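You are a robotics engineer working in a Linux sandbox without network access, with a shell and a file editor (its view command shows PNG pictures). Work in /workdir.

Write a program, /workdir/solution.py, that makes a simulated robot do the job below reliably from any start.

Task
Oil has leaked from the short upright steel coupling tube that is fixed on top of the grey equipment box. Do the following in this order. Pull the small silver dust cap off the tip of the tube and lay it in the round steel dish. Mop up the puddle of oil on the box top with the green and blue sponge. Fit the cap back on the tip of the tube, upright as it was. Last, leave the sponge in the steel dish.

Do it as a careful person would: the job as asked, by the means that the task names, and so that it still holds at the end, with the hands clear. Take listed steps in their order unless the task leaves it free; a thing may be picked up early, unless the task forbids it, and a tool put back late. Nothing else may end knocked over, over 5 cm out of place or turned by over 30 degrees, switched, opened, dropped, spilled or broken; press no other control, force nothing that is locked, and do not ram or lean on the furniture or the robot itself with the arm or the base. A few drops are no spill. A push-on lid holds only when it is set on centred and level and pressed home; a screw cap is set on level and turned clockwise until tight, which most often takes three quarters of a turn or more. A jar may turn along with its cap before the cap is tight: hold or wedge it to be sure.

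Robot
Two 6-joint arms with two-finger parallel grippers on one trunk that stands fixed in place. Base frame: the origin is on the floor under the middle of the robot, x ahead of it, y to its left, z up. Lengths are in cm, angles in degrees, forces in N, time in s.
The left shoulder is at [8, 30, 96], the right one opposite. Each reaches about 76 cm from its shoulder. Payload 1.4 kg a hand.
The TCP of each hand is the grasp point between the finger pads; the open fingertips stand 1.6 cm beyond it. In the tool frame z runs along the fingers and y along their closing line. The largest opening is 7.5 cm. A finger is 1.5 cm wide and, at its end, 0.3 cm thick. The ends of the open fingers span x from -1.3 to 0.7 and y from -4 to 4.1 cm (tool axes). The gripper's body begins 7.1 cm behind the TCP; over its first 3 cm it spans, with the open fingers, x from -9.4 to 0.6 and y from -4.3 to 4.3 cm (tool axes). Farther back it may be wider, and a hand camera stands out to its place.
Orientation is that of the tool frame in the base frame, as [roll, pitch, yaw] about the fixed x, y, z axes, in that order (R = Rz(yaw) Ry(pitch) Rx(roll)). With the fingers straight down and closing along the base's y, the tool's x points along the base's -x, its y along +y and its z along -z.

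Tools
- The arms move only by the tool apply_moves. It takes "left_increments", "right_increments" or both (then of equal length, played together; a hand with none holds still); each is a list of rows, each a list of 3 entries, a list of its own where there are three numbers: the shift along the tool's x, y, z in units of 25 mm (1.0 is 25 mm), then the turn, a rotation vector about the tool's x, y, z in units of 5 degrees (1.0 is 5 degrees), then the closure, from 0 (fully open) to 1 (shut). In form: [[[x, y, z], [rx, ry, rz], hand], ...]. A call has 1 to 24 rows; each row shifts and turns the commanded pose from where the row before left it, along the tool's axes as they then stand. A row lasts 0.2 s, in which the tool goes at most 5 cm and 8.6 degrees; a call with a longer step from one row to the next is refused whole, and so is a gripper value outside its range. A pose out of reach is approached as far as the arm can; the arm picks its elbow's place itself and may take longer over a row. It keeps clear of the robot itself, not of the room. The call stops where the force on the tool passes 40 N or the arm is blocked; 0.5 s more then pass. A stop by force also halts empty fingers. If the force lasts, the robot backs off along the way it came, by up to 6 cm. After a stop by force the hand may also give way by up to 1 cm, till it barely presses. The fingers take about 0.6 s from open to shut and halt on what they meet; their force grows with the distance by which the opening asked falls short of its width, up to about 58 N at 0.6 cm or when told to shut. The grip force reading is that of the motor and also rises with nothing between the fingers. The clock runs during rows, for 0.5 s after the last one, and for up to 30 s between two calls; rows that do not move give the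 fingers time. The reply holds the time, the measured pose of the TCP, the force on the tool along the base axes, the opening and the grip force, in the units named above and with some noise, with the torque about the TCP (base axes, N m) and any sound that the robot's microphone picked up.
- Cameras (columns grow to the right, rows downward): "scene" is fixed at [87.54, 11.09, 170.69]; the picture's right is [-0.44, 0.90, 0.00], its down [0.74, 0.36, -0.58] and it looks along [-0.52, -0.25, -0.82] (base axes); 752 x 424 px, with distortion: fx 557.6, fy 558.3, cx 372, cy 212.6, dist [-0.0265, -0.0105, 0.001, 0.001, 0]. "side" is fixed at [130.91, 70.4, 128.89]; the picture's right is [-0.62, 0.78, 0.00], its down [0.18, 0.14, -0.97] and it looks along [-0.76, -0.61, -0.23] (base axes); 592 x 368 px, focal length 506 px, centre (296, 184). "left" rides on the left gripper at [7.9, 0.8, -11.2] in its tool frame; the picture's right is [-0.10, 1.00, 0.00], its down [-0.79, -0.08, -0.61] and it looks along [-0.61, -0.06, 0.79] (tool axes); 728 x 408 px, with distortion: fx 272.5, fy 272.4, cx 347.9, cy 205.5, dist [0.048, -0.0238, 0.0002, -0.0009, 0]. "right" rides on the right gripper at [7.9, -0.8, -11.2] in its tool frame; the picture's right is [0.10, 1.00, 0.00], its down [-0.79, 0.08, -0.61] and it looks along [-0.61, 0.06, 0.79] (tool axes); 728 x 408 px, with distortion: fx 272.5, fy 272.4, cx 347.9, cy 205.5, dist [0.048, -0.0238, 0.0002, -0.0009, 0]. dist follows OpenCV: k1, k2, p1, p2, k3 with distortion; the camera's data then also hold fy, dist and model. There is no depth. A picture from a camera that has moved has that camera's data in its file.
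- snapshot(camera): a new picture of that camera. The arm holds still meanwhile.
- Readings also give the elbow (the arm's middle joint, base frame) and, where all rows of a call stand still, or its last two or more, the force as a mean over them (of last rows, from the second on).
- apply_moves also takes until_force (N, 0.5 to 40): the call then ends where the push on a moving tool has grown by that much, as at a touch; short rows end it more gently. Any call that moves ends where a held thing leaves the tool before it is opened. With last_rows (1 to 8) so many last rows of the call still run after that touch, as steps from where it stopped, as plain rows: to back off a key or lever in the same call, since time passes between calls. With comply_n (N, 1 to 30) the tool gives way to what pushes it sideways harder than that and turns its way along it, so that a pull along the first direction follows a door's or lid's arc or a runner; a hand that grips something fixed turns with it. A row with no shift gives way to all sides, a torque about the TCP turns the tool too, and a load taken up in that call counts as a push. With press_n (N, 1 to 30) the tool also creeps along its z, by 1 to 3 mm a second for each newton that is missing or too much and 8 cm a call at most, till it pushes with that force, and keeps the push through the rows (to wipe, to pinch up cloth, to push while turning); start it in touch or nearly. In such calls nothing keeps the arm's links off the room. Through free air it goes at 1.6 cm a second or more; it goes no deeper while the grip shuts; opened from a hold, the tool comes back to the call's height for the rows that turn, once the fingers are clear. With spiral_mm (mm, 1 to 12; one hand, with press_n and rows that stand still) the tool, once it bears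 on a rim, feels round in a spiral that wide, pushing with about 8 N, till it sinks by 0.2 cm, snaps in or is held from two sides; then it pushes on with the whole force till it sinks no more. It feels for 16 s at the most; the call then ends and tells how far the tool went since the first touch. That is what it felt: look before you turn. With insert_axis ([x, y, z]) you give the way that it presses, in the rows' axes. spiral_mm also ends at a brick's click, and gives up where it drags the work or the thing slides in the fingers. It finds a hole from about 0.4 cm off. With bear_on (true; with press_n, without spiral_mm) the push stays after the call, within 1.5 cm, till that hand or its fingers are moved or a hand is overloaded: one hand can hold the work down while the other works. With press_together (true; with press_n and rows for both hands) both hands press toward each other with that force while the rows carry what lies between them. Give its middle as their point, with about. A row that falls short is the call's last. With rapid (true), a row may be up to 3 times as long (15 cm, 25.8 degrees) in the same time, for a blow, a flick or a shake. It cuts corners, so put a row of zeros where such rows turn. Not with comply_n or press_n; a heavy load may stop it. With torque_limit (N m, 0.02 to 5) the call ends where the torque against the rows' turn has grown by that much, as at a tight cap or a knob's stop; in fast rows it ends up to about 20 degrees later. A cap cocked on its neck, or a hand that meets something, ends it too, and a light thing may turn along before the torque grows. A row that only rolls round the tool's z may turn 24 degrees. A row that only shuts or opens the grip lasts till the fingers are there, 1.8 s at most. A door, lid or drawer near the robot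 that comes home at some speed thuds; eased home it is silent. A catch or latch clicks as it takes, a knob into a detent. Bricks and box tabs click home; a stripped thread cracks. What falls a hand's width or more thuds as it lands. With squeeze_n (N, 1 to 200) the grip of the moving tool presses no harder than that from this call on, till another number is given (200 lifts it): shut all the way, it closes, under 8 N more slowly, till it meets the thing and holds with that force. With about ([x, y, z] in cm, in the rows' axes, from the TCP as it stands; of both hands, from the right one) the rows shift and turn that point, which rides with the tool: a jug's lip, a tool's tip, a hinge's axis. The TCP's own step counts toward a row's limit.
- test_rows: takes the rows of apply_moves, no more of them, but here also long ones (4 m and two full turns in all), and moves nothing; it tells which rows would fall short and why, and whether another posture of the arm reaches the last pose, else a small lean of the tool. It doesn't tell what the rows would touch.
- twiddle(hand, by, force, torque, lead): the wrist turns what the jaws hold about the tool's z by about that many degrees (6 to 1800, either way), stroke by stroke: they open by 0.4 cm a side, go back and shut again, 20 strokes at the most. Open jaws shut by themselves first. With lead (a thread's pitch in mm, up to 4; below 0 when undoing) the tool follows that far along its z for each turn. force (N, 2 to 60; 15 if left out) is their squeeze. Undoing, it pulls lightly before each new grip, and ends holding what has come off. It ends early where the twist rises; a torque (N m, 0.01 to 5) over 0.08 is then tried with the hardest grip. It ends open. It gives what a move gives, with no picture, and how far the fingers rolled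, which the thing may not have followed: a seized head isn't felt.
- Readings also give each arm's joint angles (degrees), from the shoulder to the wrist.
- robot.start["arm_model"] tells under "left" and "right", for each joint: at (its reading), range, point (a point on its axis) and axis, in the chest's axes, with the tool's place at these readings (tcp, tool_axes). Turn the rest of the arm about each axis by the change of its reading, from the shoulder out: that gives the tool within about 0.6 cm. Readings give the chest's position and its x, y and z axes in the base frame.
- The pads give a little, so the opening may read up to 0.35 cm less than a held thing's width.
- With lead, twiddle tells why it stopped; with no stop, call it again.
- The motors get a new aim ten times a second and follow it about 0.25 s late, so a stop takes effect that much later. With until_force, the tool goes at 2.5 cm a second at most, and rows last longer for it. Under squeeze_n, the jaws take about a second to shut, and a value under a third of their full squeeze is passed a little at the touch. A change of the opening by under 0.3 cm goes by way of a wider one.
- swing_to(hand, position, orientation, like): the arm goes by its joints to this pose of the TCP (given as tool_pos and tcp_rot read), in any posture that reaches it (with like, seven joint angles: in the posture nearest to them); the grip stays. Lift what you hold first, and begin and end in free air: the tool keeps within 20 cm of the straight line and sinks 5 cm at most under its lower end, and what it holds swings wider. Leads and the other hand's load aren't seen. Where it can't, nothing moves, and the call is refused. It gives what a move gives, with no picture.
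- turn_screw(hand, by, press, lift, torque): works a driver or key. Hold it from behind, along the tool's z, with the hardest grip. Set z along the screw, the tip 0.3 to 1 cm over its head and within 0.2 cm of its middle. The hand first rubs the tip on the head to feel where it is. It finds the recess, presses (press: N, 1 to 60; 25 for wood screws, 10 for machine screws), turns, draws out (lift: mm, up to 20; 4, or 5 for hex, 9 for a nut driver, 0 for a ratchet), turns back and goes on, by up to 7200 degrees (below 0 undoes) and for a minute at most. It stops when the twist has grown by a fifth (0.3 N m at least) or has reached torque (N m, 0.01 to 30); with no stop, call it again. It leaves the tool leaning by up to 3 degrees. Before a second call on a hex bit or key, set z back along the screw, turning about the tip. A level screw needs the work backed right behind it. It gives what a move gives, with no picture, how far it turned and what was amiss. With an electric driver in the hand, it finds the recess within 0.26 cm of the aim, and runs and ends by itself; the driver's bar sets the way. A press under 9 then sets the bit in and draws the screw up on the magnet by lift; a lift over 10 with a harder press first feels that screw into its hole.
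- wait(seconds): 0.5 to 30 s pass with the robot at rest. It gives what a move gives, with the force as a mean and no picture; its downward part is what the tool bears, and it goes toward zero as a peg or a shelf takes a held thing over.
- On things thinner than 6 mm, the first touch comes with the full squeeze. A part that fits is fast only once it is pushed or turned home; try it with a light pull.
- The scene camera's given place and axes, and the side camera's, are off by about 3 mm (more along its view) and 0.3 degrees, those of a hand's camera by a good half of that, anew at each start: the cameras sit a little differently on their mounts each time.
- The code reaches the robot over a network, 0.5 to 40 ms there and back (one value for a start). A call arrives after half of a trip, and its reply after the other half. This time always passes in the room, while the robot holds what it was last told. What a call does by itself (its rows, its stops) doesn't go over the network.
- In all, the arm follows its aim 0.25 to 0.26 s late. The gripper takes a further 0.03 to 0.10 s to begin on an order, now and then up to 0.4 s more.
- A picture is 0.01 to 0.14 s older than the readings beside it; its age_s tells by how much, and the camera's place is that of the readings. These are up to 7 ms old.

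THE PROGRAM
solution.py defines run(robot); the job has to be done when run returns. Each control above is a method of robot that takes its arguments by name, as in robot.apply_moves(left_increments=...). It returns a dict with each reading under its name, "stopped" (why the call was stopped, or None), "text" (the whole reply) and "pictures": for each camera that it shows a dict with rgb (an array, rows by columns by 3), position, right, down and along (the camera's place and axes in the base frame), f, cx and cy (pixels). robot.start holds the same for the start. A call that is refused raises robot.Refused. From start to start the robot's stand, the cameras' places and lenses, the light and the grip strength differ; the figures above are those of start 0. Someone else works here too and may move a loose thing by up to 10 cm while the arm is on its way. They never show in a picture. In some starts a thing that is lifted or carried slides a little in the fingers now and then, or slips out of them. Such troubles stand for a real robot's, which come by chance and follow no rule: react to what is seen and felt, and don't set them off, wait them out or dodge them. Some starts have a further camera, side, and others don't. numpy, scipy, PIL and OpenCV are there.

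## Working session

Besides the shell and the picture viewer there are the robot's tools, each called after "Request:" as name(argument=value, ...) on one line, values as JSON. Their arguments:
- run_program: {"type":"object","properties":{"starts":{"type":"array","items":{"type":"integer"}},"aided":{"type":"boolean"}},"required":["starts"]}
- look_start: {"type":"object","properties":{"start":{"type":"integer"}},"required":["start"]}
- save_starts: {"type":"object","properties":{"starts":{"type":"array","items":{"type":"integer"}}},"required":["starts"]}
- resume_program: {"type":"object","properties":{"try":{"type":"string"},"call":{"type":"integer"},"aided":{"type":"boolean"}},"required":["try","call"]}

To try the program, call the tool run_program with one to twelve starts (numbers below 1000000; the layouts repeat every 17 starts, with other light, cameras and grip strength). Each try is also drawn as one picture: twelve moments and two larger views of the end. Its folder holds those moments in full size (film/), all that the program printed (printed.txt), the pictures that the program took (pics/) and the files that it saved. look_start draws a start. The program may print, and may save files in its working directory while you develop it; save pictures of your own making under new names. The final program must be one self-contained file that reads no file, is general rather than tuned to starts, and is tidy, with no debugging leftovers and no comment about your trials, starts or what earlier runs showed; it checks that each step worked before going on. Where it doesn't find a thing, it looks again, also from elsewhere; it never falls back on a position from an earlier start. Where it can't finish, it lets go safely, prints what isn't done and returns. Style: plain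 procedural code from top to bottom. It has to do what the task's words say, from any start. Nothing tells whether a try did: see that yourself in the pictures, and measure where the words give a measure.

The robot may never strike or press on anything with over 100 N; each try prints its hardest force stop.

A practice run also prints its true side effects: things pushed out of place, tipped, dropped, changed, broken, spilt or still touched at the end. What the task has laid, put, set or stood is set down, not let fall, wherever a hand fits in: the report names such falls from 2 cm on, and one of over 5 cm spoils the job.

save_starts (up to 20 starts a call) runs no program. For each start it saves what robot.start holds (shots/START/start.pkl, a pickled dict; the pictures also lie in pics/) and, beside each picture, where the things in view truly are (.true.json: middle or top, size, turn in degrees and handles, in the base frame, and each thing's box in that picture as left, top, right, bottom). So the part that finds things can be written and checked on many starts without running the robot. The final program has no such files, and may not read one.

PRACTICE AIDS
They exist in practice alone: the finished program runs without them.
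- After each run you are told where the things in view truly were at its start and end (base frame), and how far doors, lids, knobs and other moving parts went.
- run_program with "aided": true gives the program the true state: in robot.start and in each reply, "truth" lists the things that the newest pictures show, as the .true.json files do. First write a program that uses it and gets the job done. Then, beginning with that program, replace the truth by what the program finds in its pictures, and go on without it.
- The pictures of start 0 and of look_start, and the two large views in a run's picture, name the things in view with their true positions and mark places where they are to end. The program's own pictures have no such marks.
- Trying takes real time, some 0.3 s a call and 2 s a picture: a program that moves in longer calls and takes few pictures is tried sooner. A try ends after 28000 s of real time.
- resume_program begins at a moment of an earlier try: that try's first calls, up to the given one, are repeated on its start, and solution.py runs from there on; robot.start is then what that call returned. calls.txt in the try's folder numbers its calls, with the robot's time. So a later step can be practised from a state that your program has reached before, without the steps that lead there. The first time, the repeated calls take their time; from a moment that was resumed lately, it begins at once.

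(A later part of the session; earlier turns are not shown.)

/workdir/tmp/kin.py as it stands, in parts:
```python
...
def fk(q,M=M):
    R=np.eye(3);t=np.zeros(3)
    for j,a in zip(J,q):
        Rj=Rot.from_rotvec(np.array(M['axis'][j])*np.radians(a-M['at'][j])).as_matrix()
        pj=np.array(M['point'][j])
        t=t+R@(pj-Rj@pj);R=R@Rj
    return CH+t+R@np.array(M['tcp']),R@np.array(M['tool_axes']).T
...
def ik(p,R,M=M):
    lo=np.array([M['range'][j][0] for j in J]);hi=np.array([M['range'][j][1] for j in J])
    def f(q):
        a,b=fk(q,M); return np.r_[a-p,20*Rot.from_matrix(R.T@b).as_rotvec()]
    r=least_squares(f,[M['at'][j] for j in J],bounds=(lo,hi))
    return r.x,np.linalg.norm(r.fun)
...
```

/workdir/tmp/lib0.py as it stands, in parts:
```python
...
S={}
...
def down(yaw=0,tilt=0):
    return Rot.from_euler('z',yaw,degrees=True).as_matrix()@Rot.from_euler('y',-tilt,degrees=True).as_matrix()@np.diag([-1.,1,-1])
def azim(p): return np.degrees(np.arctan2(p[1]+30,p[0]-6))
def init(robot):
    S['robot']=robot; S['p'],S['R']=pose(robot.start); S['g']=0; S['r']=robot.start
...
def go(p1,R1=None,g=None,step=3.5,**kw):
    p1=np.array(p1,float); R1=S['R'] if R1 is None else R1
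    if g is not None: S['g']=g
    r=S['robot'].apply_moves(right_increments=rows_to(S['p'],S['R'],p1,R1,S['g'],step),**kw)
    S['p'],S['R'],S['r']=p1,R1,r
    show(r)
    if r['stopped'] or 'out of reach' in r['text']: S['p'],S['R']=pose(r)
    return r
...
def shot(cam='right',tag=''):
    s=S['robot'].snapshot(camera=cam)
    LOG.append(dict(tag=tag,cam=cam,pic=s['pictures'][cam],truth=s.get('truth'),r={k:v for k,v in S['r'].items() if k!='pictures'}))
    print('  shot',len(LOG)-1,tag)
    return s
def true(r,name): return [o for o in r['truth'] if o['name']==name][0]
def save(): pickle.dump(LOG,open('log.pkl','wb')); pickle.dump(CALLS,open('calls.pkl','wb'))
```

View /workdir/tmp/m.png

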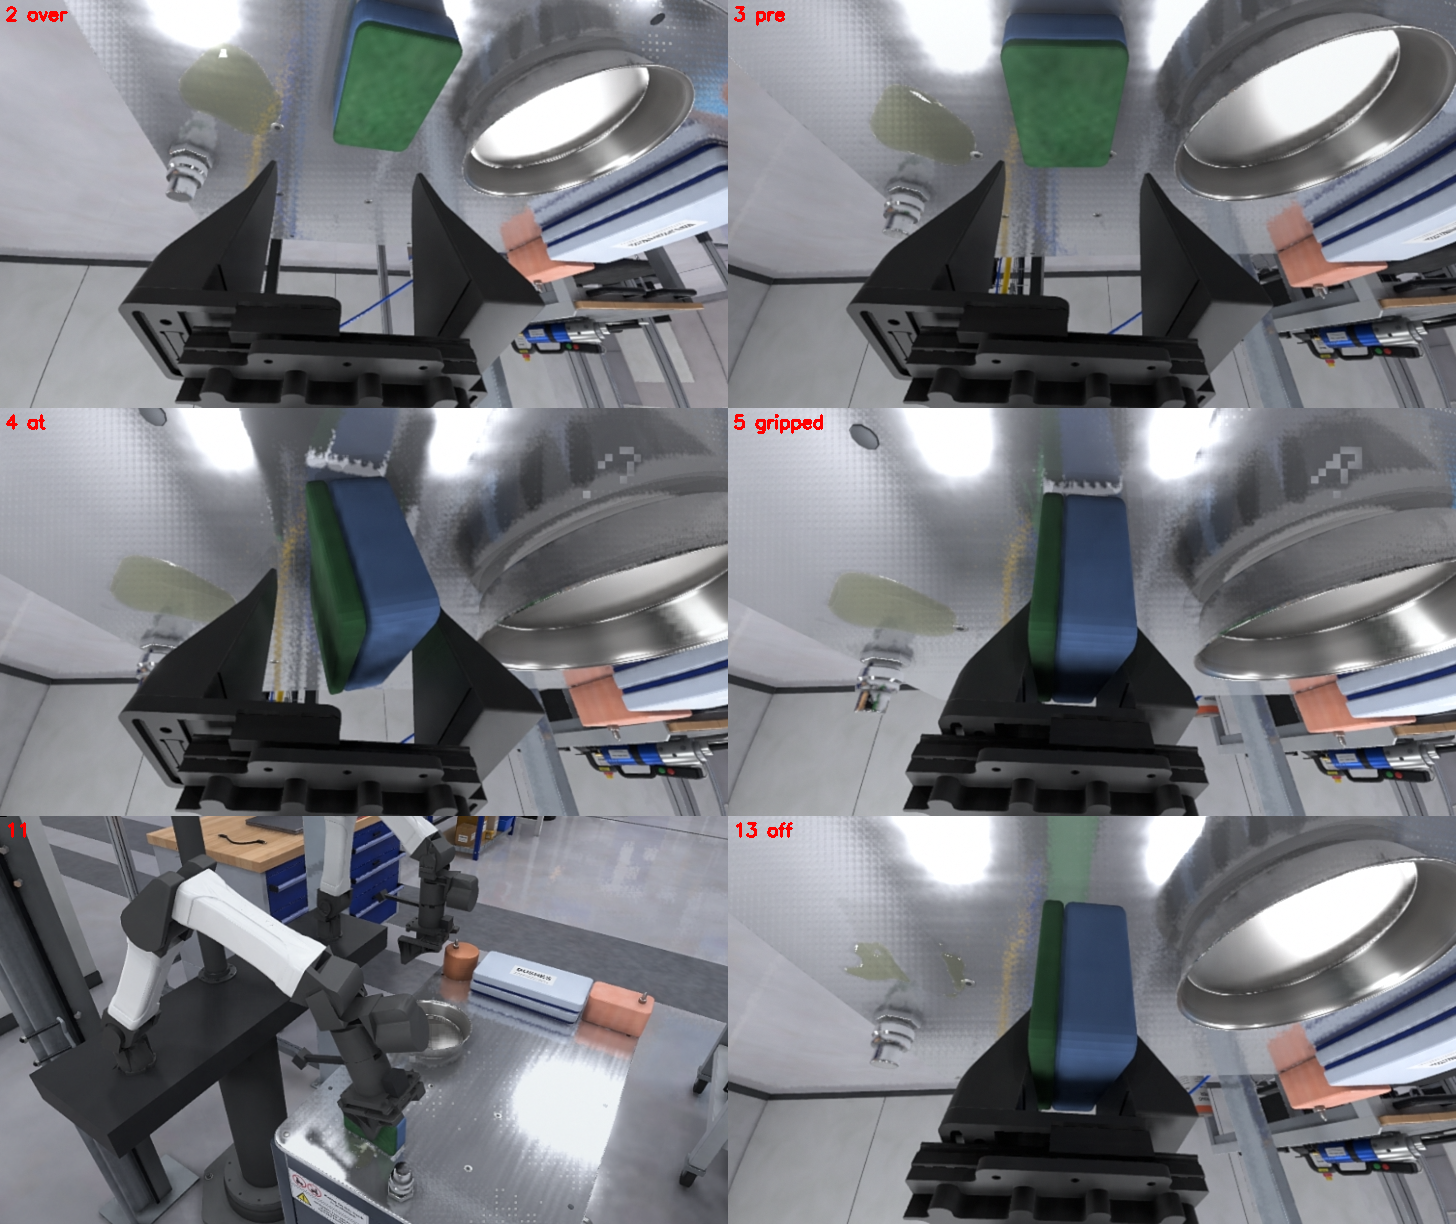

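```bash
cd /workdir; cat > tmp/stiff.py <<'E'
import sys; sys.path.insert(0,'tmp')
from kin import *
np.set_printoptions(precision=2,suppress=True,linewidth=200)
M=pickle.load(open('shots/9/start.pkl','rb'))['arm_model']['right']
C=pickle.load(open('runs/005_start9/calls.pkl','rb'))
def jac(q):
    p,R=fk(q,M);Jm=[]
    for j in range(6):
        d=np.zeros(6);d[j]=.01
        p2,R2=fk(q+d,M);Jm.append(np.r_[(p2-p)/100,Rot.from_matrix(R2@R.T).as_rotvec()]/np.radians(.01))
    return np.array(Jm).T
D=[];T=[]
for c in C:
    r=c['r'];qc,e=ik(c['p'],c['R'],M)
    qm,e=ik(np.array(r['right_tool_pos']),Rot.from_euler('xyz',r['right_tcp_rot'],degrees=True).as_matrix(),M)
    tau=jac(qm).T@np.r_[r['right_contact_force'],r['right_ft_torque']]
    D.append(qm-qc);T.append(tau)
    print(qm-qc,tau,qm-np.array(r['right_joint angles'])[J])
D=np.radians(D);T=np.array(T)
for j in range(6): print(j,np.polyfit(D[:,j],T[:,j],1),np.corrcoef(D[:,j],T[:,j])[0,1])
E
python3 tmp/stiff.py
```

```text
[ 0.05  0.69  0.56 -0.35  0.01 -0.05] [-0.24  0.73  1.42  0.76  0.16 -0.05] [ 0.01 -0.01 -0.01  0.02  0.01  0.01]
[-0.21 -0.36  0.    0.75 -0.05 -0.09] [ 0.03  1.74  3.64  3.06 -0.03 -0.03] [ 0.02  0.01 -0.09 -0.03  0.01 -0.  ]
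[-0.07 -0.57 -0.09  0.96 -0.03  0.12] [ 0.22  1.83  3.15  2.8  -0.06  0.  ] [-0.06  0.05 -0.19  0.14 -0.03 -0.07]
[-0.03 -0.27 -0.83  0.7  -0.01  0.15] [ 0.22 -0.85 -1.21 -0.85 -0.08  0.07] [-0.02  0.11 -0.18  0.16 -0.01 -0.04]
[-0.02 -0.31 -0.89  0.79 -0.    0.16] [-0.05 -1.47 -1.56 -0.86 -0.01  0.01] [ 0.01  0.09 -0.18  0.18 -0.09 -0.02]
[-0.05 -0.47  0.38 -0.21  0.08  0.14] [ 0.22 -1.45 -1.27 -0.64 -0.09  0.03] [-0.02  0.03 -0.01  0.07 -0.01 -0.04]
[-0.05  0.14  0.06  0.51  0.08  0.13] [ 0.26  1.53  2.71  2.09 -0.07  0.01] [-0.03 -0.01 -0.06  0.07 -0.01 -0.05]
[-0.03  0.21  0.79  0.4   0.14  0.24] [ 0.04  1.98  2.63  1.77  0.03 -0.05] [-0.01 -0.06 -0.01  0.07  0.05  0.06]
[-0.09  0.52  0.93  0.75  0.06  0.1 ] [-0.67  0.92 -0.23 -0.76  0.21 -0.07] [ 0.03  0.07 -0.1   0.03  0.07  0.02]
[0.09 0.82 1.34 0.94 0.14 0.08] [-0.02  4.14  5.12  3.4   0.04 -0.04] [ 0.01  0.01 -0.08  0.07  0.06  0.  ]
[-0.02  1.29  1.18  1.63  0.14  0.07] [-0.03  2.95  2.61  1.29 -0.01 -0.05] [ 0.    0.06 -0.09  0.02  0.05 -0.01]
[0.01 1.56 1.47 1.97 0.15 0.1 ] [ 0.4   3.65  2.77  1.11 -0.11  0.03] [ 0.03  0.05 -0.12  0.07  0.07  0.02]
[-0.07  1.9   1.54  2.46  0.11  0.03] [-0.53  2.3   0.49 -0.76  0.16 -0.06] [-0.05  0.06 -0.15  0.09 -0.07  0.05]
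[-0.12  2.68  1.47 -1.65 -0.01 -0.01] [ 0.81  3.6   0.75 -1.22 -0.17  0.02] [ 0.   -0.09  0.13 -0.05  0.    0.01]
[-0.08  2.48  0.38 -0.66  0.11  0.03] [-0.26  0.56 -1.97 -2.59  0.14  0.01] [ 0.05 -0.09  0.16 -0.08  0.03  0.05]
[-0.06  2.3  -0.08 -0.22  0.12  0.04] [-0.08  0.66 -1.65 -2.24  0.1  -0.07] [ 0.06 -0.   -0.05  0.05  0.03  0.06]
[-0.04  2.13 -0.6   0.26  0.09 -0.02] [-0.08 -0.21 -2.09 -2.28  0.08 -0.04] [-0.01 -0.07  0.03 -0.06 -0.   -0.01]
[-0.02  1.91 -1.01  0.7   0.09 -0.01] [ 0.13 -0.43 -2.45 -2.54  0.03 -0.01] [ 0.    0.03 -0.24  0.21  0.    0.  ]
[ 0.02  1.13 -0.37  0.24  0.11  0.03] [-0.27 -1.06 -3.38 -3.14  0.12 -0.09] [ 0.05 -0.02  0.02 -0.01  0.03  0.05]
[-0.02  0.11  0.01 -0.02  0.09 -0.01] [-0.1   0.95  1.36  0.95  0.11 -0.03] [ 0.    0.    0.02 -0.03 -0.1   0.  ]
[-0.07 -0.03 -0.86 -0.91  0.12  0.03] [-0.2  -2.27 -3.14 -2.15  0.11 -0.01] [-0.04  0.02 -0.07  0.05  0.03  0.05]
[-0.03 -0.55 -1.27 -1.28  0.09 -0.02] [-0.51 -2.82 -3.58 -2.27  0.2  -0.02] [-0.    0.06 -0.15  0.09  0.    0.  ]
[-0.   -1.34 -1.14 -2.12  0.1   0.  ] [ 0.06 -3.4  -3.25 -1.64  0.03 -0.04] [ 0.02 -0.01  0.    0.   -0.09 -0.08]
[ 0.04 -1.7  -1.88 -2.12  0.18  0.13] [-0.01 -2.91 -1.63 -0.23  0.03 -0.01] [-0.03  0.02 -0.2   0.18  0.09  0.05]
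[ 0.06 -2.57 -1.71 -2.92  0.24  0.06] [-0.03 -4.66 -3.89 -1.7   0.06 -0.01] [-0.02 -0.01  0.01 -0.01  0.05 -0.02]
[ 0.02 -2.91 -2.6  -2.69  0.22  0.03] [ 0.24 -5.48 -4.37 -1.75 -0.03  0.01] [ 0.05  0.06 -0.01  0.04  0.03 -0.05]
[-0.07 -3.76 -2.51 -3.33  0.18  0.12] [-0.59 -5.84 -4.06 -1.31  0.27 -0.06] [ 0.06 -0.03 -0.03  0.06  0.09  0.04]
[-0.    0.28  0.41 -0.4   0.1   0.01] [-0.27  1.36  2.02  1.43  0.16 -0.08] [ 0.02 -0.01  0.01  0.09  0.02  0.03]
[-0.03  0.22  0.44 -0.16  0.09 -0.02] [-0.01  0.47  0.74  0.55  0.02 -0.03] [-0.    0.03 -0.06  0.03  0.    0.  ]
[-0.06 -0.41  0.15 -0.15  0.07 -0.04] [-0.22  1.39  2.55  2.4   0.09 -0.02] [-0.04  0.01  0.05  0.03 -0.02 -0.03]
[-0.27  0.99 -0.77 -0.15 -0.62 -0.53] [ 0.24 -1.27 -2.44 -1.78 -0.11  0.04] [-0.03  0.02 -0.05  0.03 -0.06 -0.01]
[-0.17 -0.66  0.81  0.1  -0.41 -0.41] [-0.62  1.09  2.58  2.11  0.2  -0.29] [-0.03  0.   -0.06  0.03  0.01  0.02]
[-0.05 -1.1  -0.32  0.27 -0.07 -0.32] [ 0.21 -1.68 -2.31 -1.26 -0.07  0.06] [-0.01 -0.08  0.09 -0.05  0.05  0.01]
[-0.12 -1.3  -0.48  0.43  0.92 -0.33] [-0.03 -2.1  -1.68 -0.43  0.04  0.07] [-0.02 -0.06  0.04 -0.01  0.05  0.06]
[-0.47 -1.29 -0.47  0.43  0.74 -0.75] [-0.26 -1.06 -0.84 -0.19  0.19 -0.09] [-0.02  0.05 -0.02  0.03 -0.09 -0.03]
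[-0.14 -0.57 -0.2   0.12  0.07 -0.14] [-0.36 -0.82 -0.73 -0.24  0.13 -0.03] [ 0.01  0.07 -0.15  0.13 -0.06 -0.02]
[-0.19  0.76  0.96 -0.47  0.03 -0.18] [-0.28  1.22  1.22  0.46  0.1  -0.06] [ 0.05 -0.02 -0.03 -0.    0.    0.04]
[ 0.01  0.8  -0.45  0.34  0.33  0.25] [ 0.15 -0.31 -1.39 -1.08  0.01  0.1 ] [-0.01  0.02  0.    0.05  0.   -0.04]
[ 0.03 -0.55 -0.37  0.4   0.44  0.26] [ 0.77 -0.81 -0.54 -0.02 -0.26  0.11] [ 0.    0.05 -0.09 -0.01  0.11  0.07]
[ 0.22 -0.65  0.6  -0.38  0.34  0.36] [ 0.21  0.82  2.3   1.66 -0.04 -0.03] [-0.03 -0.04  0.03 -0.02  0.01 -0.  ]
[ 0.25 -0.71  0.64 -0.35  0.44  0.39] [0.11 0.39 1.66 1.42 0.01 0.  ] [-0.   -0.02  0.08 -0.02  0.04 -0.03]
[-0.17  0.86  0.41 -0.31  0.23 -0.19] [ 0.26  0.5  -0.73 -1.06 -0.08  0.04] [ 0.   -0.04 -0.02  0.02 -0.   -0.02]
[-0.09 -0.82  0.49 -0.21 -0.41 -0.35] [-0.14  0.12  0.56  0.47  0.03 -0.13] [-0.   -0.02  0.05 -0.05 -0.02 -0.08]
0 [31.15 -0.  ] 0.19778858771852087
1 [65.68 -0.16] 0.7082721793884503
2 [105.23  -0.07] 0.7622264714793339
3 [29.24 -0.1 ] 0.3575522150762861
4 [0.93 0.04] 0.036260191900771684
5 [ 5.43 -0.02] 0.3156300041240984
```

```bash
cd /workdir; cat tmp/lib0.py - > solution.py <<'E'
def run(robot):
    global print
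    print=lambda *a,**k:None
    init(robot)
    cap=np.array(true(robot.start,'coupling dust cap')['centre']); dish=np.array(true(robot.start,'steel parts dish')['centre']); sp=np.array(true(robot.start,'sponge')['centre'])
    def at(p,back,z,tilt=30,yaw=None):
        a=azim(p) if yaw is None else yaw; fw=np.array([np.cos(np.radians(a)),np.sin(np.radians(a)),0])
        t=np.array([p[0],p[1],z])-back*fw
        go(t,down(a,tilt))
    go(S['p']+[0,0,8])
    at(sp,10,104); shot(tag='over'); shot('scene',tag='over')
    pud=cap+[-10,5.5,0]
    at(pud,7,102); shot(tag='over2')
    at(pud,2,96); shot(tag='pud')
    at(cap,4,99); shot(tag='cap1')
    at(cap,.6,95.5); shot(tag='cap2')
    at(cap,.6,92.6); shot(tag='cap3')
    at(cap,3,98)
    at(sp,3,97,yaw=0); shot(tag='sp1')
    at(sp,.6,93.8,yaw=0); shot(tag='sp2')
    at(sp,3,98,yaw=0)
    at(dish,4,100); shot(tag='dish1')
    at(dish,.6,95.5); shot(tag='dish2')
    save()
E
```

```text
(no output)
```

Request:
run_program(starts=[1,5,6,10,13,16], aided=true)

```text
start 1: the program ran to its end; ended at 15 s after 24 calls; force stops 0; side effects: none; picture: runs/006_start1/film.png
truly, at the start (base frame, cm): coupling dust cap middle [55.0, -26.5, 90.9], turned 0.0 degrees; parts dish top [43.4, 5.0, 88.0], turned 0.0 degrees; sponge middle [42.4, -10.0, 88.2]; antenna middle [55.3, -31.7, 70.0], turned to 0.0 degrees (shut 0.0, open 180.0); round locating nest middle [38.0, 31.0, 90.7], turned 0.0 degrees; pendant stop button middle [31.1, -8.0, 80.3], slid to 0.0 (shut 0.0, open 0.5); emergency stop button middle [68.7, -32.7, 74.9], slid to 0.0 (shut 0.0, open 0.6); steel parts dish middle [43.4, 5.0, 88.7], turned 0.0 degrees; blue reset button middle [68.8, -30.6, 68.7], slid to -0.0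 (shut 0.0, open 0.3); sealed kit pack middle [54.5, 30.5, 90.6], turned 1.0 degrees; sealed kit pack middle [54.3, 30.5, 87.9], turned 0.0 degrees; cordless control pendant middle [30.8, 1.0, 67.5], turned -90.0 degrees; pendant power switch middle [31.1, 10.0, 79.5], turned to 90.0 degrees (shut 0.0, open 90.0)
truly, at the end (base frame, cm): coupling dust cap middle [55.0, -26.5, 90.9], turned 0.0 degrees; parts dish top [43.4, 5.0, 88.0], turned 0.0 degrees; sponge middle [42.4, -10.0, 88.2]; steel parts dish middle [43.4, 5.0, 88.7], turned 0.0 degrees; pendant power switch middle [31.1, 10.0, 79.5], turned to 90.0 degrees (shut 0.0, open 90.0); pendant stop button middle [31.1, -8.0, 80.3], slid to 0.0 (shut 0.0, open 0.5); round locating nest middle [38.0, 31.0, 90.7], turned 0.0 degrees; sealed kit pack middle [54.5, 30.5, 90.6], turned 1.0 degrees; sealed kit pack middle [54.3, 30.5, 87.9], turned 0.0 degrees; cordless control pendant middle [30.8, 1.0, 67.5], turned -90.0 degrees; oblong locating nest middle [71.9, 31.5, 90.7], turned 1.0 degrees
truly, parts that move: antenna turns from 0 (shut) to 180 (open) degrees: 0 at the start, 0 to 0 on the way, 0 at the end; pendant stop button slides from 0 (shut) to 5 (open) mm: 0 at the start, 0 to 0 on the way, 0 at the end; emergency stop button slides from 0 (shut) to 6 (open) mm: 0 at the start, 0 to 0 on the way, 0 at the end; blue reset button slides from 0 (shut) to 3 (open) mm: -0 at the start, -0 to -0 on the way, -0 at the end; pendant power switch turns from 0 (shut) to 90 (open) degrees: 90 at the start, 90 to 90 on the way, 90 at the end

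start 5: the program ran to its end; ended at 16 s after 24 calls; force stops 0; side effects: none; picture: runs/006_start5/film.png
truly, at the start (base frame, cm): coupling dust cap middle [55.0, -21.5, 90.9], turned 0.0 degrees; parts dish top [43.4, 10.0, 88.0], turned 0.0 degrees; sponge middle [42.4, -5.0, 88.2]; pendant power switch middle [31.1, 15.0, 79.5], turned to 90.0 degrees (shut 0.0, open 90.0); round locating nest middle [38.0, 36.0, 90.7], turned 0.0 degrees; steel parts dish middle [43.4, 10.0, 88.7], turned 0.0 degrees; antenna middle [55.3, -26.7, 70.0], turned to 0.0 degrees (shut 0.0, open 180.0); sealed kit pack middle [54.3, 35.5, 87.9], turned 0.0 degrees; sealed kit pack middle [54.5, 35.5, 90.6], turned 1.0 degrees; cordless control pendant middle [30.8, 6.0, 67.5], turned -90.0 degrees; pendant stop button middle [31.1, -3.0, 80.3], slid to 0.0 (shut 0.0, open 0.5); emergency stop button middle [68.7, -27.7, 74.9], slid to 0.0 (shut 0.0, open 0.6); blue reset button middle [68.8, -25.6, 68.7], slid to -0.0 (shut 0.0, open 0.3); oblong locating nest middle [71.9, 36.5, 90.7], turned 1.0 degrees
truly, at the end (base frame, cm): coupling dust cap middle [55.0, -21.5, 90.9], turned 0.0 degrees; parts dish top [43.4, 10.0, 88.0], turned 0.0 degrees; sponge middle [42.4, -5.0, 88.2]; steel parts dish middle [43.4, 10.0, 88.7], turned 0.0 degrees; pendant power switch middle [31.1, 15.0, 79.5], turned to 90.0 degrees (shut 0.0, open 90.0); round locating nest middle [38.0, 36.0, 90.7], turned 0.0 degrees; pendant stop button middle [31.1, -3.0, 80.3], slid to 0.0 (shut 0.0, open 0.5); sealed kit pack middle [54.3, 35.5, 87.9], turned 0.0 degrees; sealed kit pack middle [54.5, 35.5, 90.6], turned 1.0 degrees; cordless control pendant middle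 [30.8, 6.0, 67.5], turned -90.0 degrees; oblong locating nest middle [71.9, 36.5, 90.7], turned 1.0 degrees
truly, parts that move: pendant power switch turns from 0 (shut) to 90 (open) degrees: 90 at the start, 90 to 90 on the way, 90 at the end; antenna turns from 0 (shut) to 180 (open) degrees: 0 at the start, 0 to 0 on the way, 0 at the end; pendant stop button slides from 0 (shut) to 5 (open) mm: 0 at the start, 0 to 0 on the way, 0 at the end; emergency stop button slides from 0 (shut) to 6 (open) mm: 0 at the start, 0 to 0 on the way, 0 at the end; blue reset button slides from 0 (shut) to 3 (open) mm: -0 at the start, -0 to -0 on the way, -0 at the end; equipment box isolator turns from 0 (shut) to 90 (open) degrees: 90 at the start, 90 to 90 on the way, 90 at the end

start 6: the program ran to its end; ended at 15 s after 24 calls; force stops 0; side effects: none; picture: runs/006_start6/film.png
truly, at the start (base frame, cm): coupling dust cap middle [60.0, -26.5, 90.9], turned 0.0 degrees; parts dish top [48.4, 5.0, 88.0], turned 0.0 degrees; sponge middle [47.4, -10.0, 88.2]; round locating nest middle [43.0, 31.0, 90.7], turned 0.0 degrees; pendant power switch middle [36.1, 10.0, 79.5], turned to 90.0 degrees (shut 0.0, open 90.0); pendant stop button middle [36.1, -8.0, 80.3], slid to 0.0 (shut 0.0, open 0.5); antenna middle [60.3, -31.7, 70.0], turned to 0.0 degrees (shut 0.0, open 180.0); sealed kit pack middle [59.3, 30.5, 87.9], turned 0.0 degrees; sealed kit pack middle [59.5, 30.5, 90.6], turned 1.0 degrees; steel parts dish middle [48.4, 5.0, 88.7], turned 0.0 degrees; cordless control pendant middle [35.8, 1.0, 67.5], turned -90.0 degrees; blue reset button middle [73.8, -30.6, 68.7], slid to -0.0 (shut 0.0, open 0.3)
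truly, at the end (base frame, cm): coupling dust cap middle [60.0, -26.5, 90.9], turned 0.0 degrees; parts dish top [48.4, 5.0, 88.0], turned 0.0 degrees; sponge middle [47.4, -10.0, 88.2]; steel parts dish middle [48.4, 5.0, 88.7], turned 0.0 degrees; round locating nest middle [43.0, 31.0, 90.7], turned 0.0 degrees; pendant power switch middle [36.1, 10.0, 79.5], turned to 90.0 degrees (shut 0.0, open 90.0); pendant stop button middle [36.1, -8.0, 80.3], slid to 0.0 (shut 0.0, open 0.5); sealed kit pack middle [59.3, 30.5, 87.9], turned 0.0 degrees; sealed kit pack middle [59.5, 30.5, 90.6], turned 1.0 degrees; cordless control pendant middle [35.8, 1.0, 67.5], turned -90.0 degrees; oblong locating nest middle [76.9, 31.5, 90.7], turned 1.0 degrees
truly, parts that move: pendant power switch turns from 0 (shut) to 90 (open) degrees: 90 at the start, 90 to 90 on the way, 90 at the end; pendant stop button slides from 0 (shut) to 5 (open) mm: 0 at the start, 0 to 0 on the way, 0 at the end; antenna turns from 0 (shut) to 180 (open) degrees: 0 at the start, 0 to 0 on the way, 0 at the end; blue reset button slides from 0 (shut) to 3 (open) mm: -0 at the start, -0 to -0 on the way, -0 at the end; emergency stop button slides from 0 (shut) to 6 (open) mm: 0 at the start, 0 to 0 on the way, 0 at the end

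start 10: the program ran to its end; ended at 16 s after 24 calls; force stops 0; side effects: none; picture: runs/006_start10/film.png
truly, at the start (base frame, cm): coupling dust cap middle [55.0, -26.5, 90.9], turned 0.0 degrees; parts dish top [43.4, 5.0, 88.0], turned 0.0 degrees; sponge middle [42.4, -10.0, 88.2]; round locating nest middle [38.0, 31.0, 90.7], turned 0.0 degrees; sealed kit pack middle [54.3, 30.5, 87.9], turned 0.0 degrees; sealed kit pack middle [54.5, 30.5, 90.6], turned 1.0 degrees; antenna middle [55.3, -31.7, 70.0], turned to 0.0 degrees (shut 0.0, open 180.0); pendant stop button middle [31.1, -8.0, 80.3], slid to 0.0 (shut 0.0, open 0.5); emergency stop button middle [68.7, -32.7, 74.9], slid to 0.0 (shut 0.0, open 0.6); blue reset button middle [68.8, -30.6, 68.7], slid to -0.0 (shut 0.0, open 0.3); steel parts dish middle [43.4, 5.0, 88.7], turned 0.0 degrees; oblong locating nest middle [71.9, 31.5, 90.7], turned 1.0 degrees; cordless control pendant middle [30.8, 1.0, 67.5], turned -90.0 degrees; equipment box isolator middle [78.3, -18.5, 69.0], turned to 90.0 degrees (shut 0.0, open 90.0)
truly, at the end (base frame, cm): coupling dust cap middle [55.0, -26.5, 90.9], turned 0.0 degrees; parts dish top [43.4, 5.0, 88.0], turned 0.0 degrees; sponge middle [42.4, -10.0, 88.2]; steel parts dish middle [43.4, 5.0, 88.7], turned 0.0 degrees; round locating nest middle [38.0, 31.0, 90.7], turned 0.0 degrees; sealed kit pack middle [54.3, 30.5, 87.9], turned 0.0 degrees; sealed kit pack middle [54.5, 30.5, 90.6], turned 1.0 degrees; pendant power switch middle [31.1, 10.0, 79.5], turned to 90.0 degrees (shut 0.0, open 90.0); cordless control pendant middle [30.8, 1.0, 67.5], turned -90.0 degrees; oblong locating nest middle [71.9,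 31.5, 90.7], turned 1.0 degrees
truly, parts that move: antenna turns from 0 (shut) to 180 (open) degrees: 0 at the start, 0 to 0 on the way, 0 at the end; pendant stop button slides from 0 (shut) to 5 (open) mm: 0 at the start, 0 to 0 on the way, 0 at the end; emergency stop button slides from 0 (shut) to 6 (open) mm: 0 at the start, 0 to 0 on the way, 0 at the end; blue reset button slides from 0 (shut) to 3 (open) mm: -0 at the start, -0 to -0 on the way, -0 at the end; equipment box isolator turns from 0 (shut) to 90 (open) degrees: 90 at the start, 90 to 90 on the way, 90 at the end; pendant power switch turns from 0 (shut) to 90 (open) degrees: 90 at the start, 90 to 90 on the way, 90 at the end

start 13: the program ran to its end; ended at 16 s after 24 calls; force stops 0; side effects: none; picture: runs/006_start13/film.png
truly, at the start (base frame, cm): coupling dust cap middle [55.0, -21.5, 90.9], turned 0.0 degrees; parts dish top [43.4, 10.0, 88.0], turned 0.0 degrees; sponge middle [42.4, -5.0, 88.2]; pendant power switch middle [31.1, 15.0, 79.5], turned to 90.0 degrees (shut 0.0, open 90.0); round locating nest middle [38.0, 36.0, 90.7], turned 0.0 degrees; steel parts dish middle [43.4, 10.0, 88.7], turned 0.0 degrees; antenna middle [55.3, -26.7, 70.0], turned to 0.0 degrees (shut 0.0, open 180.0); sealed kit pack middle [54.3, 35.5, 87.9], turned 0.0 degrees; sealed kit pack middle [54.5, 35.5, 90.6], turned 1.0 degrees; cordless control pendant middle [30.8, 6.0, 67.5], turned -90.0 degrees; pendant stop button middle [31.1, -3.0, 80.3], slid to 0.0 (shut 0.0, open 0.5); emergency stop button middle [68.7, -27.7, 74.9], slid to 0.0 (shut 0.0, open 0.6); blue reset button middle [68.8, -25.6, 68.7], slid to -0.0 (shut 0.0, open 0.3); oblong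 locating nest middle [71.9, 36.5, 90.7], turned 1.0 degrees
truly, at the end (base frame, cm): coupling dust cap middle [55.0, -21.5, 90.9], turned 0.0 degrees; parts dish top [43.4, 10.0, 88.0], turned 0.0 degrees; sponge middle [42.4, -5.0, 88.2]; steel parts dish middle [43.4, 10.0, 88.7], turned 0.0 degrees; pendant power switch middle [31.1, 15.0, 79.5], turned to 90.0 degrees (shut 0.0, open 90.0); round locating nest middle [38.0, 36.0, 90.7], turned 0.0 degrees; pendant stop button middle [31.1, -3.0, 80.3], slid to 0.0 (shut 0.0, open 0.5); sealed kit pack middle [54.3, 35.5, 87.9], turned 0.0 degrees; sealed kit pack middle [54.5, 35.5, 90.6], turned 1.0 degrees; cordless control pendant middle [30.8, 6.0, 67.5], turned -90.0 degrees; oblong locating nest middle [71.9, 36.5, 90.7], turned 1.0 degrees
truly, parts that move: pendant power switch turns from 0 (shut) to 90 (open) degrees: 90 at the start, 90 to 90 on the way, 90 at the end; antenna turns from 0 (shut) to 180 (open) degrees: 0 at the start, 0 to 0 on the way, 0 at the end; pendant stop button slides from 0 (shut) to 5 (open) mm: 0 at the start, 0 to 0 on the way, 0 at the end; emergency stop button slides from 0 (shut) to 6 (open) mm: 0 at the start, 0 to 0 on the way, 0 at the end; blue reset button slides from 0 (shut) to 3 (open) mm: -0 at the start, -0 to -0 on the way, -0 at the end

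start 16: the program ran to its end; ended at 16 s after 24 calls; force stops 0; side effects: none; picture: runs/006_start16/film.png
truly, at the start (base frame, cm): coupling dust cap middle [55.0, -21.5, 90.9], turned 0.0 degrees; parts dish top [43.4, 10.0, 88.0], turned 0.0 degrees; sponge middle [42.4, -5.0, 88.2]; pendant power switch middle [31.1, 15.0, 79.5], turned to 90.0 degrees (shut 0.0, open 90.0); round locating nest middle [38.0, 36.0, 90.7], turned 0.0 degrees; steel parts dish middle [43.4, 10.0, 88.7], turned 0.0 degrees; antenna middle [55.3, -26.7, 70.0], turned to 0.0 degrees (shut 0.0, open 180.0); sealed kit pack middle [54.3, 35.5, 87.9], turned 0.0 degrees; sealed kit pack middle [54.5, 35.5, 90.6], turned 1.0 degrees; cordless control pendant middle [30.8, 6.0, 67.5], turned -90.0 degrees; pendant stop button middle [31.1, -3.0, 80.3], slid to 0.0 (shut 0.0, open 0.5); emergency stop button middle [68.7, -27.7, 74.9], slid to 0.0 (shut 0.0, open 0.6); blue reset button middle [68.8, -25.6, 68.7], slid to -0.0 (shut 0.0, open 0.3); oblong locating nest middle [71.9, 36.5, 90.7], turned 1.0 degrees
truly, at the end (base frame, cm): coupling dust cap middle [55.0, -21.5, 90.9], turned 0.0 degrees; parts dish top [43.4, 10.0, 88.0], turned 0.0 degrees; sponge middle [42.4, -5.0, 88.2]; steel parts dish middle [43.4, 10.0, 88.7], turned 0.0 degrees; pendant power switch middle [31.1, 15.0, 79.5], turned to 90.0 degrees (shut 0.0, open 90.0); round locating nest middle [38.0, 36.0, 90.7], turned 0.0 degrees; pendant stop button middle [31.1, -3.0, 80.3], slid to 0.0 (shut 0.0, open 0.5); sealed kit pack middle [54.3, 35.5, 87.9], turned 0.0 degrees; sealed kit pack middle [54.5, 35.5, 90.6], turned 1.0 degrees; cordless control pendant middle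 [30.8, 6.0, 67.5], turned -90.0 degrees; oblong locating nest middle [71.9, 36.5, 90.7], turned 1.0 degrees
truly, parts that move: pendant power switch turns from 0 (shut) to 90 (open) degrees: 90 at the start, 90 to 90 on the way, 90 at the end; antenna turns from 0 (shut) to 180 (open) degrees: 0 at the start, 0 to 0 on the way, 0 at the end; pendant stop button slides from 0 (shut) to 5 (open) mm: 0 at the start, 0 to 0 on the way, 0 at the end; emergency stop button slides from 0 (shut) to 6 (open) mm: 0 at the start, 0 to 0 on the way, 0 at the end; blue reset button slides from 0 (shut) to 3 (open) mm: -0 at the start, -0 to -0 on the way, -0 at the end
```

```bash
cd /workdir; cat > tmp/vis0.py <<'E'
import pickle,cv2,numpy as np
from scipy.spatial.transform import Rotation as Rot
np.set_printoptions(precision=2,suppress=True,linewidth=200)
def cam(pic):
    K=np.array([[pic['f'],0,pic['cx']],[0,pic.get('fy',pic['f']),pic['cy']],[0,0,1.]])
    return dict(K=K,dist=np.array(pic.get('dist',np.zeros(5)),float),R=np.array([pic['right'],pic['down'],pic['along']],float),pos=np.array(pic['position'],float),rgb=pic['rgb'])
def rays(c,uv):
    n=cv2.undistortPoints(np.asarray(uv,float).reshape(-1,1,2),c['K'],c['dist']).reshape(-1,2)
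    d=np.c_[n,np.ones(len(n))]@c['R']
    return d/np.linalg.norm(d,axis=1,keepdims=True)
def plumb(c,draw=False):
    g=cv2.cvtColor(c['rgb'],cv2.COLOR_RGB2GRAY)
    L=cv2.createLineSegmentDetector().detect(g)[0].reshape(-1,4)
    ln=np.hypot(L[:,0]-L[:,2],L[:,1]-L[:,3])
    mid=(L[:,:2]+L[:,2:])/2
    hand=(abs(mid[:,0]-c['K'][0,2])<215)&(cv2.erode(g,np.ones((5,5)))[mid[:,1].astype(int).clip(0,g.shape[0]-1),mid[:,0].astype(int).clip(0,g.shape[1]-1)]<60)&(mid[:,1]>150)
    keep=(ln>18)&~hand
    L,ln=L[keep],ln[keep]
    n=np.cross(rays(c,L[:,:2]),rays(c,L[:,2:])); n/=np.linalg.norm(n,axis=1,keepdims=True)
    sig=np.radians(.15+12/ln)
    t=np.radians(np.arange(-9,9.01,.25))
    A,B=np.meshgrid(t,t); V=np.stack([A.ravel(),B.ravel(),np.ones(A.size)],1)
    sc=(np.exp(-.5*((V@n.T)/sig)**2)*ln).sum(1)
    v=V[sc.argmax()]
    for i in range(8):
        w=np.exp(-.25*((n@v)/sig)**2)/sig**2
        H=(n[:,:2]*w[:,None]).T@n[:,:2]
        v=np.r_[np.linalg.solve(H,-(n[:,:2]*w[:,None]).T@n[:,2]),1]
    inl=abs(n@v)<2*sig
    if draw:
        im=c['rgb'].copy()
        for l in L[inl]: cv2.line(im,tuple(l[:2].astype(int)),tuple(l[2:].astype(int)),(255,0,0),1)
        return im
    return v/np.linalg.norm(v),np.degrees(np.sqrt(np.diag(np.linalg.inv(H)))),ln[inl].sum()
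if __name__=='__main__':
    for s in (1,5,6,10,13,16):
        L=pickle.load(open(f'runs/006_start{s}/log.pkl','rb'))
        out=[]
        for e in L:
            if e['cam']!='right': continue
            c=cam(e['pic']); v,sd,tot=plumb(c)
            a=np.radians(e['r']['right_tcp_rot'][2]+180); fw=np.array([np.cos(a),np.sin(a),0]); sdv=np.array([-fw[1],fw[0],0])
            out.append(f"{e['tag']} {np.degrees(v@fw):.1f},{np.degrees(v@sdv):.1f} ({sd.max():.2f},{tot:.0f})")
        print(s,' | '.join(out))
    ims=[plumb(cam(pickle.load(open(f'runs/006_start{s}/log.pkl','rb'))[i]['pic']),True) for s,i in((1,0),(5,2),(6,0),(10,3),(13,7),(16,9))]
    cv2.imwrite('tmp/m.png',np.vstack([np.hstack(ims[k:k+2]) for k in (0,2,4)])[:,:,::-1])
E
python3 tmp/vis0.py
```

```text
1 over 0.4,1.0 (0.09,2912) | over2 0.5,1.2 (0.11,2541) | pud 0.5,1.2 (0.12,2279) | cap1 0.8,1.4 (0.11,1822) | cap2 0.4,1.4 (0.12,1775) | cap3 0.2,1.5 (0.13,1637) | sp1 0.0,1.2 (0.12,1434) | sp2 0.1,1.1 (0.12,1389) | dish1 0.2,0.7 (0.12,1595) | dish2 0.0,0.6 (0.12,1362)
5 over 2.8,0.3 (0.11,3378) | over2 3.0,0.3 (0.11,2606) | pud 2.9,0.3 (0.10,2784) | cap1 3.0,0.5 (0.09,2503) | cap2 2.8,0.5 (0.10,2069) | cap3 2.9,0.5 (0.10,2148) | sp1 1.6,1.7 (0.12,1808) | sp2 1.9,1.7 (0.12,1701) | dish1 2.6,-0.1 (0.10,1944) | dish2 2.4,-0.1 (0.15,1373)
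6 over 1.1,0.9 (0.09,2757) | over2 1.1,1.2 (0.11,2542) | pud 1.0,1.2 (0.11,2406) | cap1 1.4,1.3 (0.11,2138) | cap2 1.1,1.3 (0.11,1850) | cap3 0.7,1.4 (0.11,1900) | sp1 0.4,1.4 (0.12,1736) | sp2 0.6,1.3 (0.12,1467) | dish1 0.9,0.7 (0.13,1650) | dish2 0.7,0.4 (0.11,1446)
10 over -1.9,-0.3 (0.11,2911) | over2 -1.9,-0.3 (0.12,2591) | pud -2.0,-0.3 (0.13,2087) | cap1 -1.9,-0.1 (0.11,1850) | cap2 -2.0,0.1 (0.11,1896) | cap3 -2.0,-0.0 (0.12,1512) | sp1 -1.9,-1.5 (0.14,1172) | sp2 -2.1,-1.2 (0.15,1030) | dish1 -2.2,-0.6 (0.11,1665) | dish2 -2.4,-0.5 (0.14,1096)
13 over -0.8,0.5 (0.12,3013) | over2 -0.7,0.6 (0.12,2549) | pud -0.9,0.6 (0.11,2580) | cap1 -0.8,0.7 (0.10,2414) | cap2 -1.0,0.8 (0.11,1915) | cap3 -1.0,0.8 (0.11,1705) | sp1 -0.5,0.1 (0.12,1488) | sp2 -0.7,0.2 (0.13,1439) | dish1 -1.0,0.4 (0.13,1424) | dish2 -1.1,0.3 (0.19,959)
16 over 1.0,1.6 (0.12,3091) | over2 1.2,1.6 (0.13,2651) | pud 1.2,1.7 (0.12,2563) | cap1 1.1,1.8 (0.10,2304) | cap2 1.1,2.0 (0.11,1809) | cap3 0.9,2.0 (0.10,1983) | sp1 0.3,1.9 (0.12,1612) | sp2 0.2,2.0 (0.12,1560) | dish1 0.8,1.3 (0.11,1559) | dish2 0.8,1.1 (0.15,1249)
```

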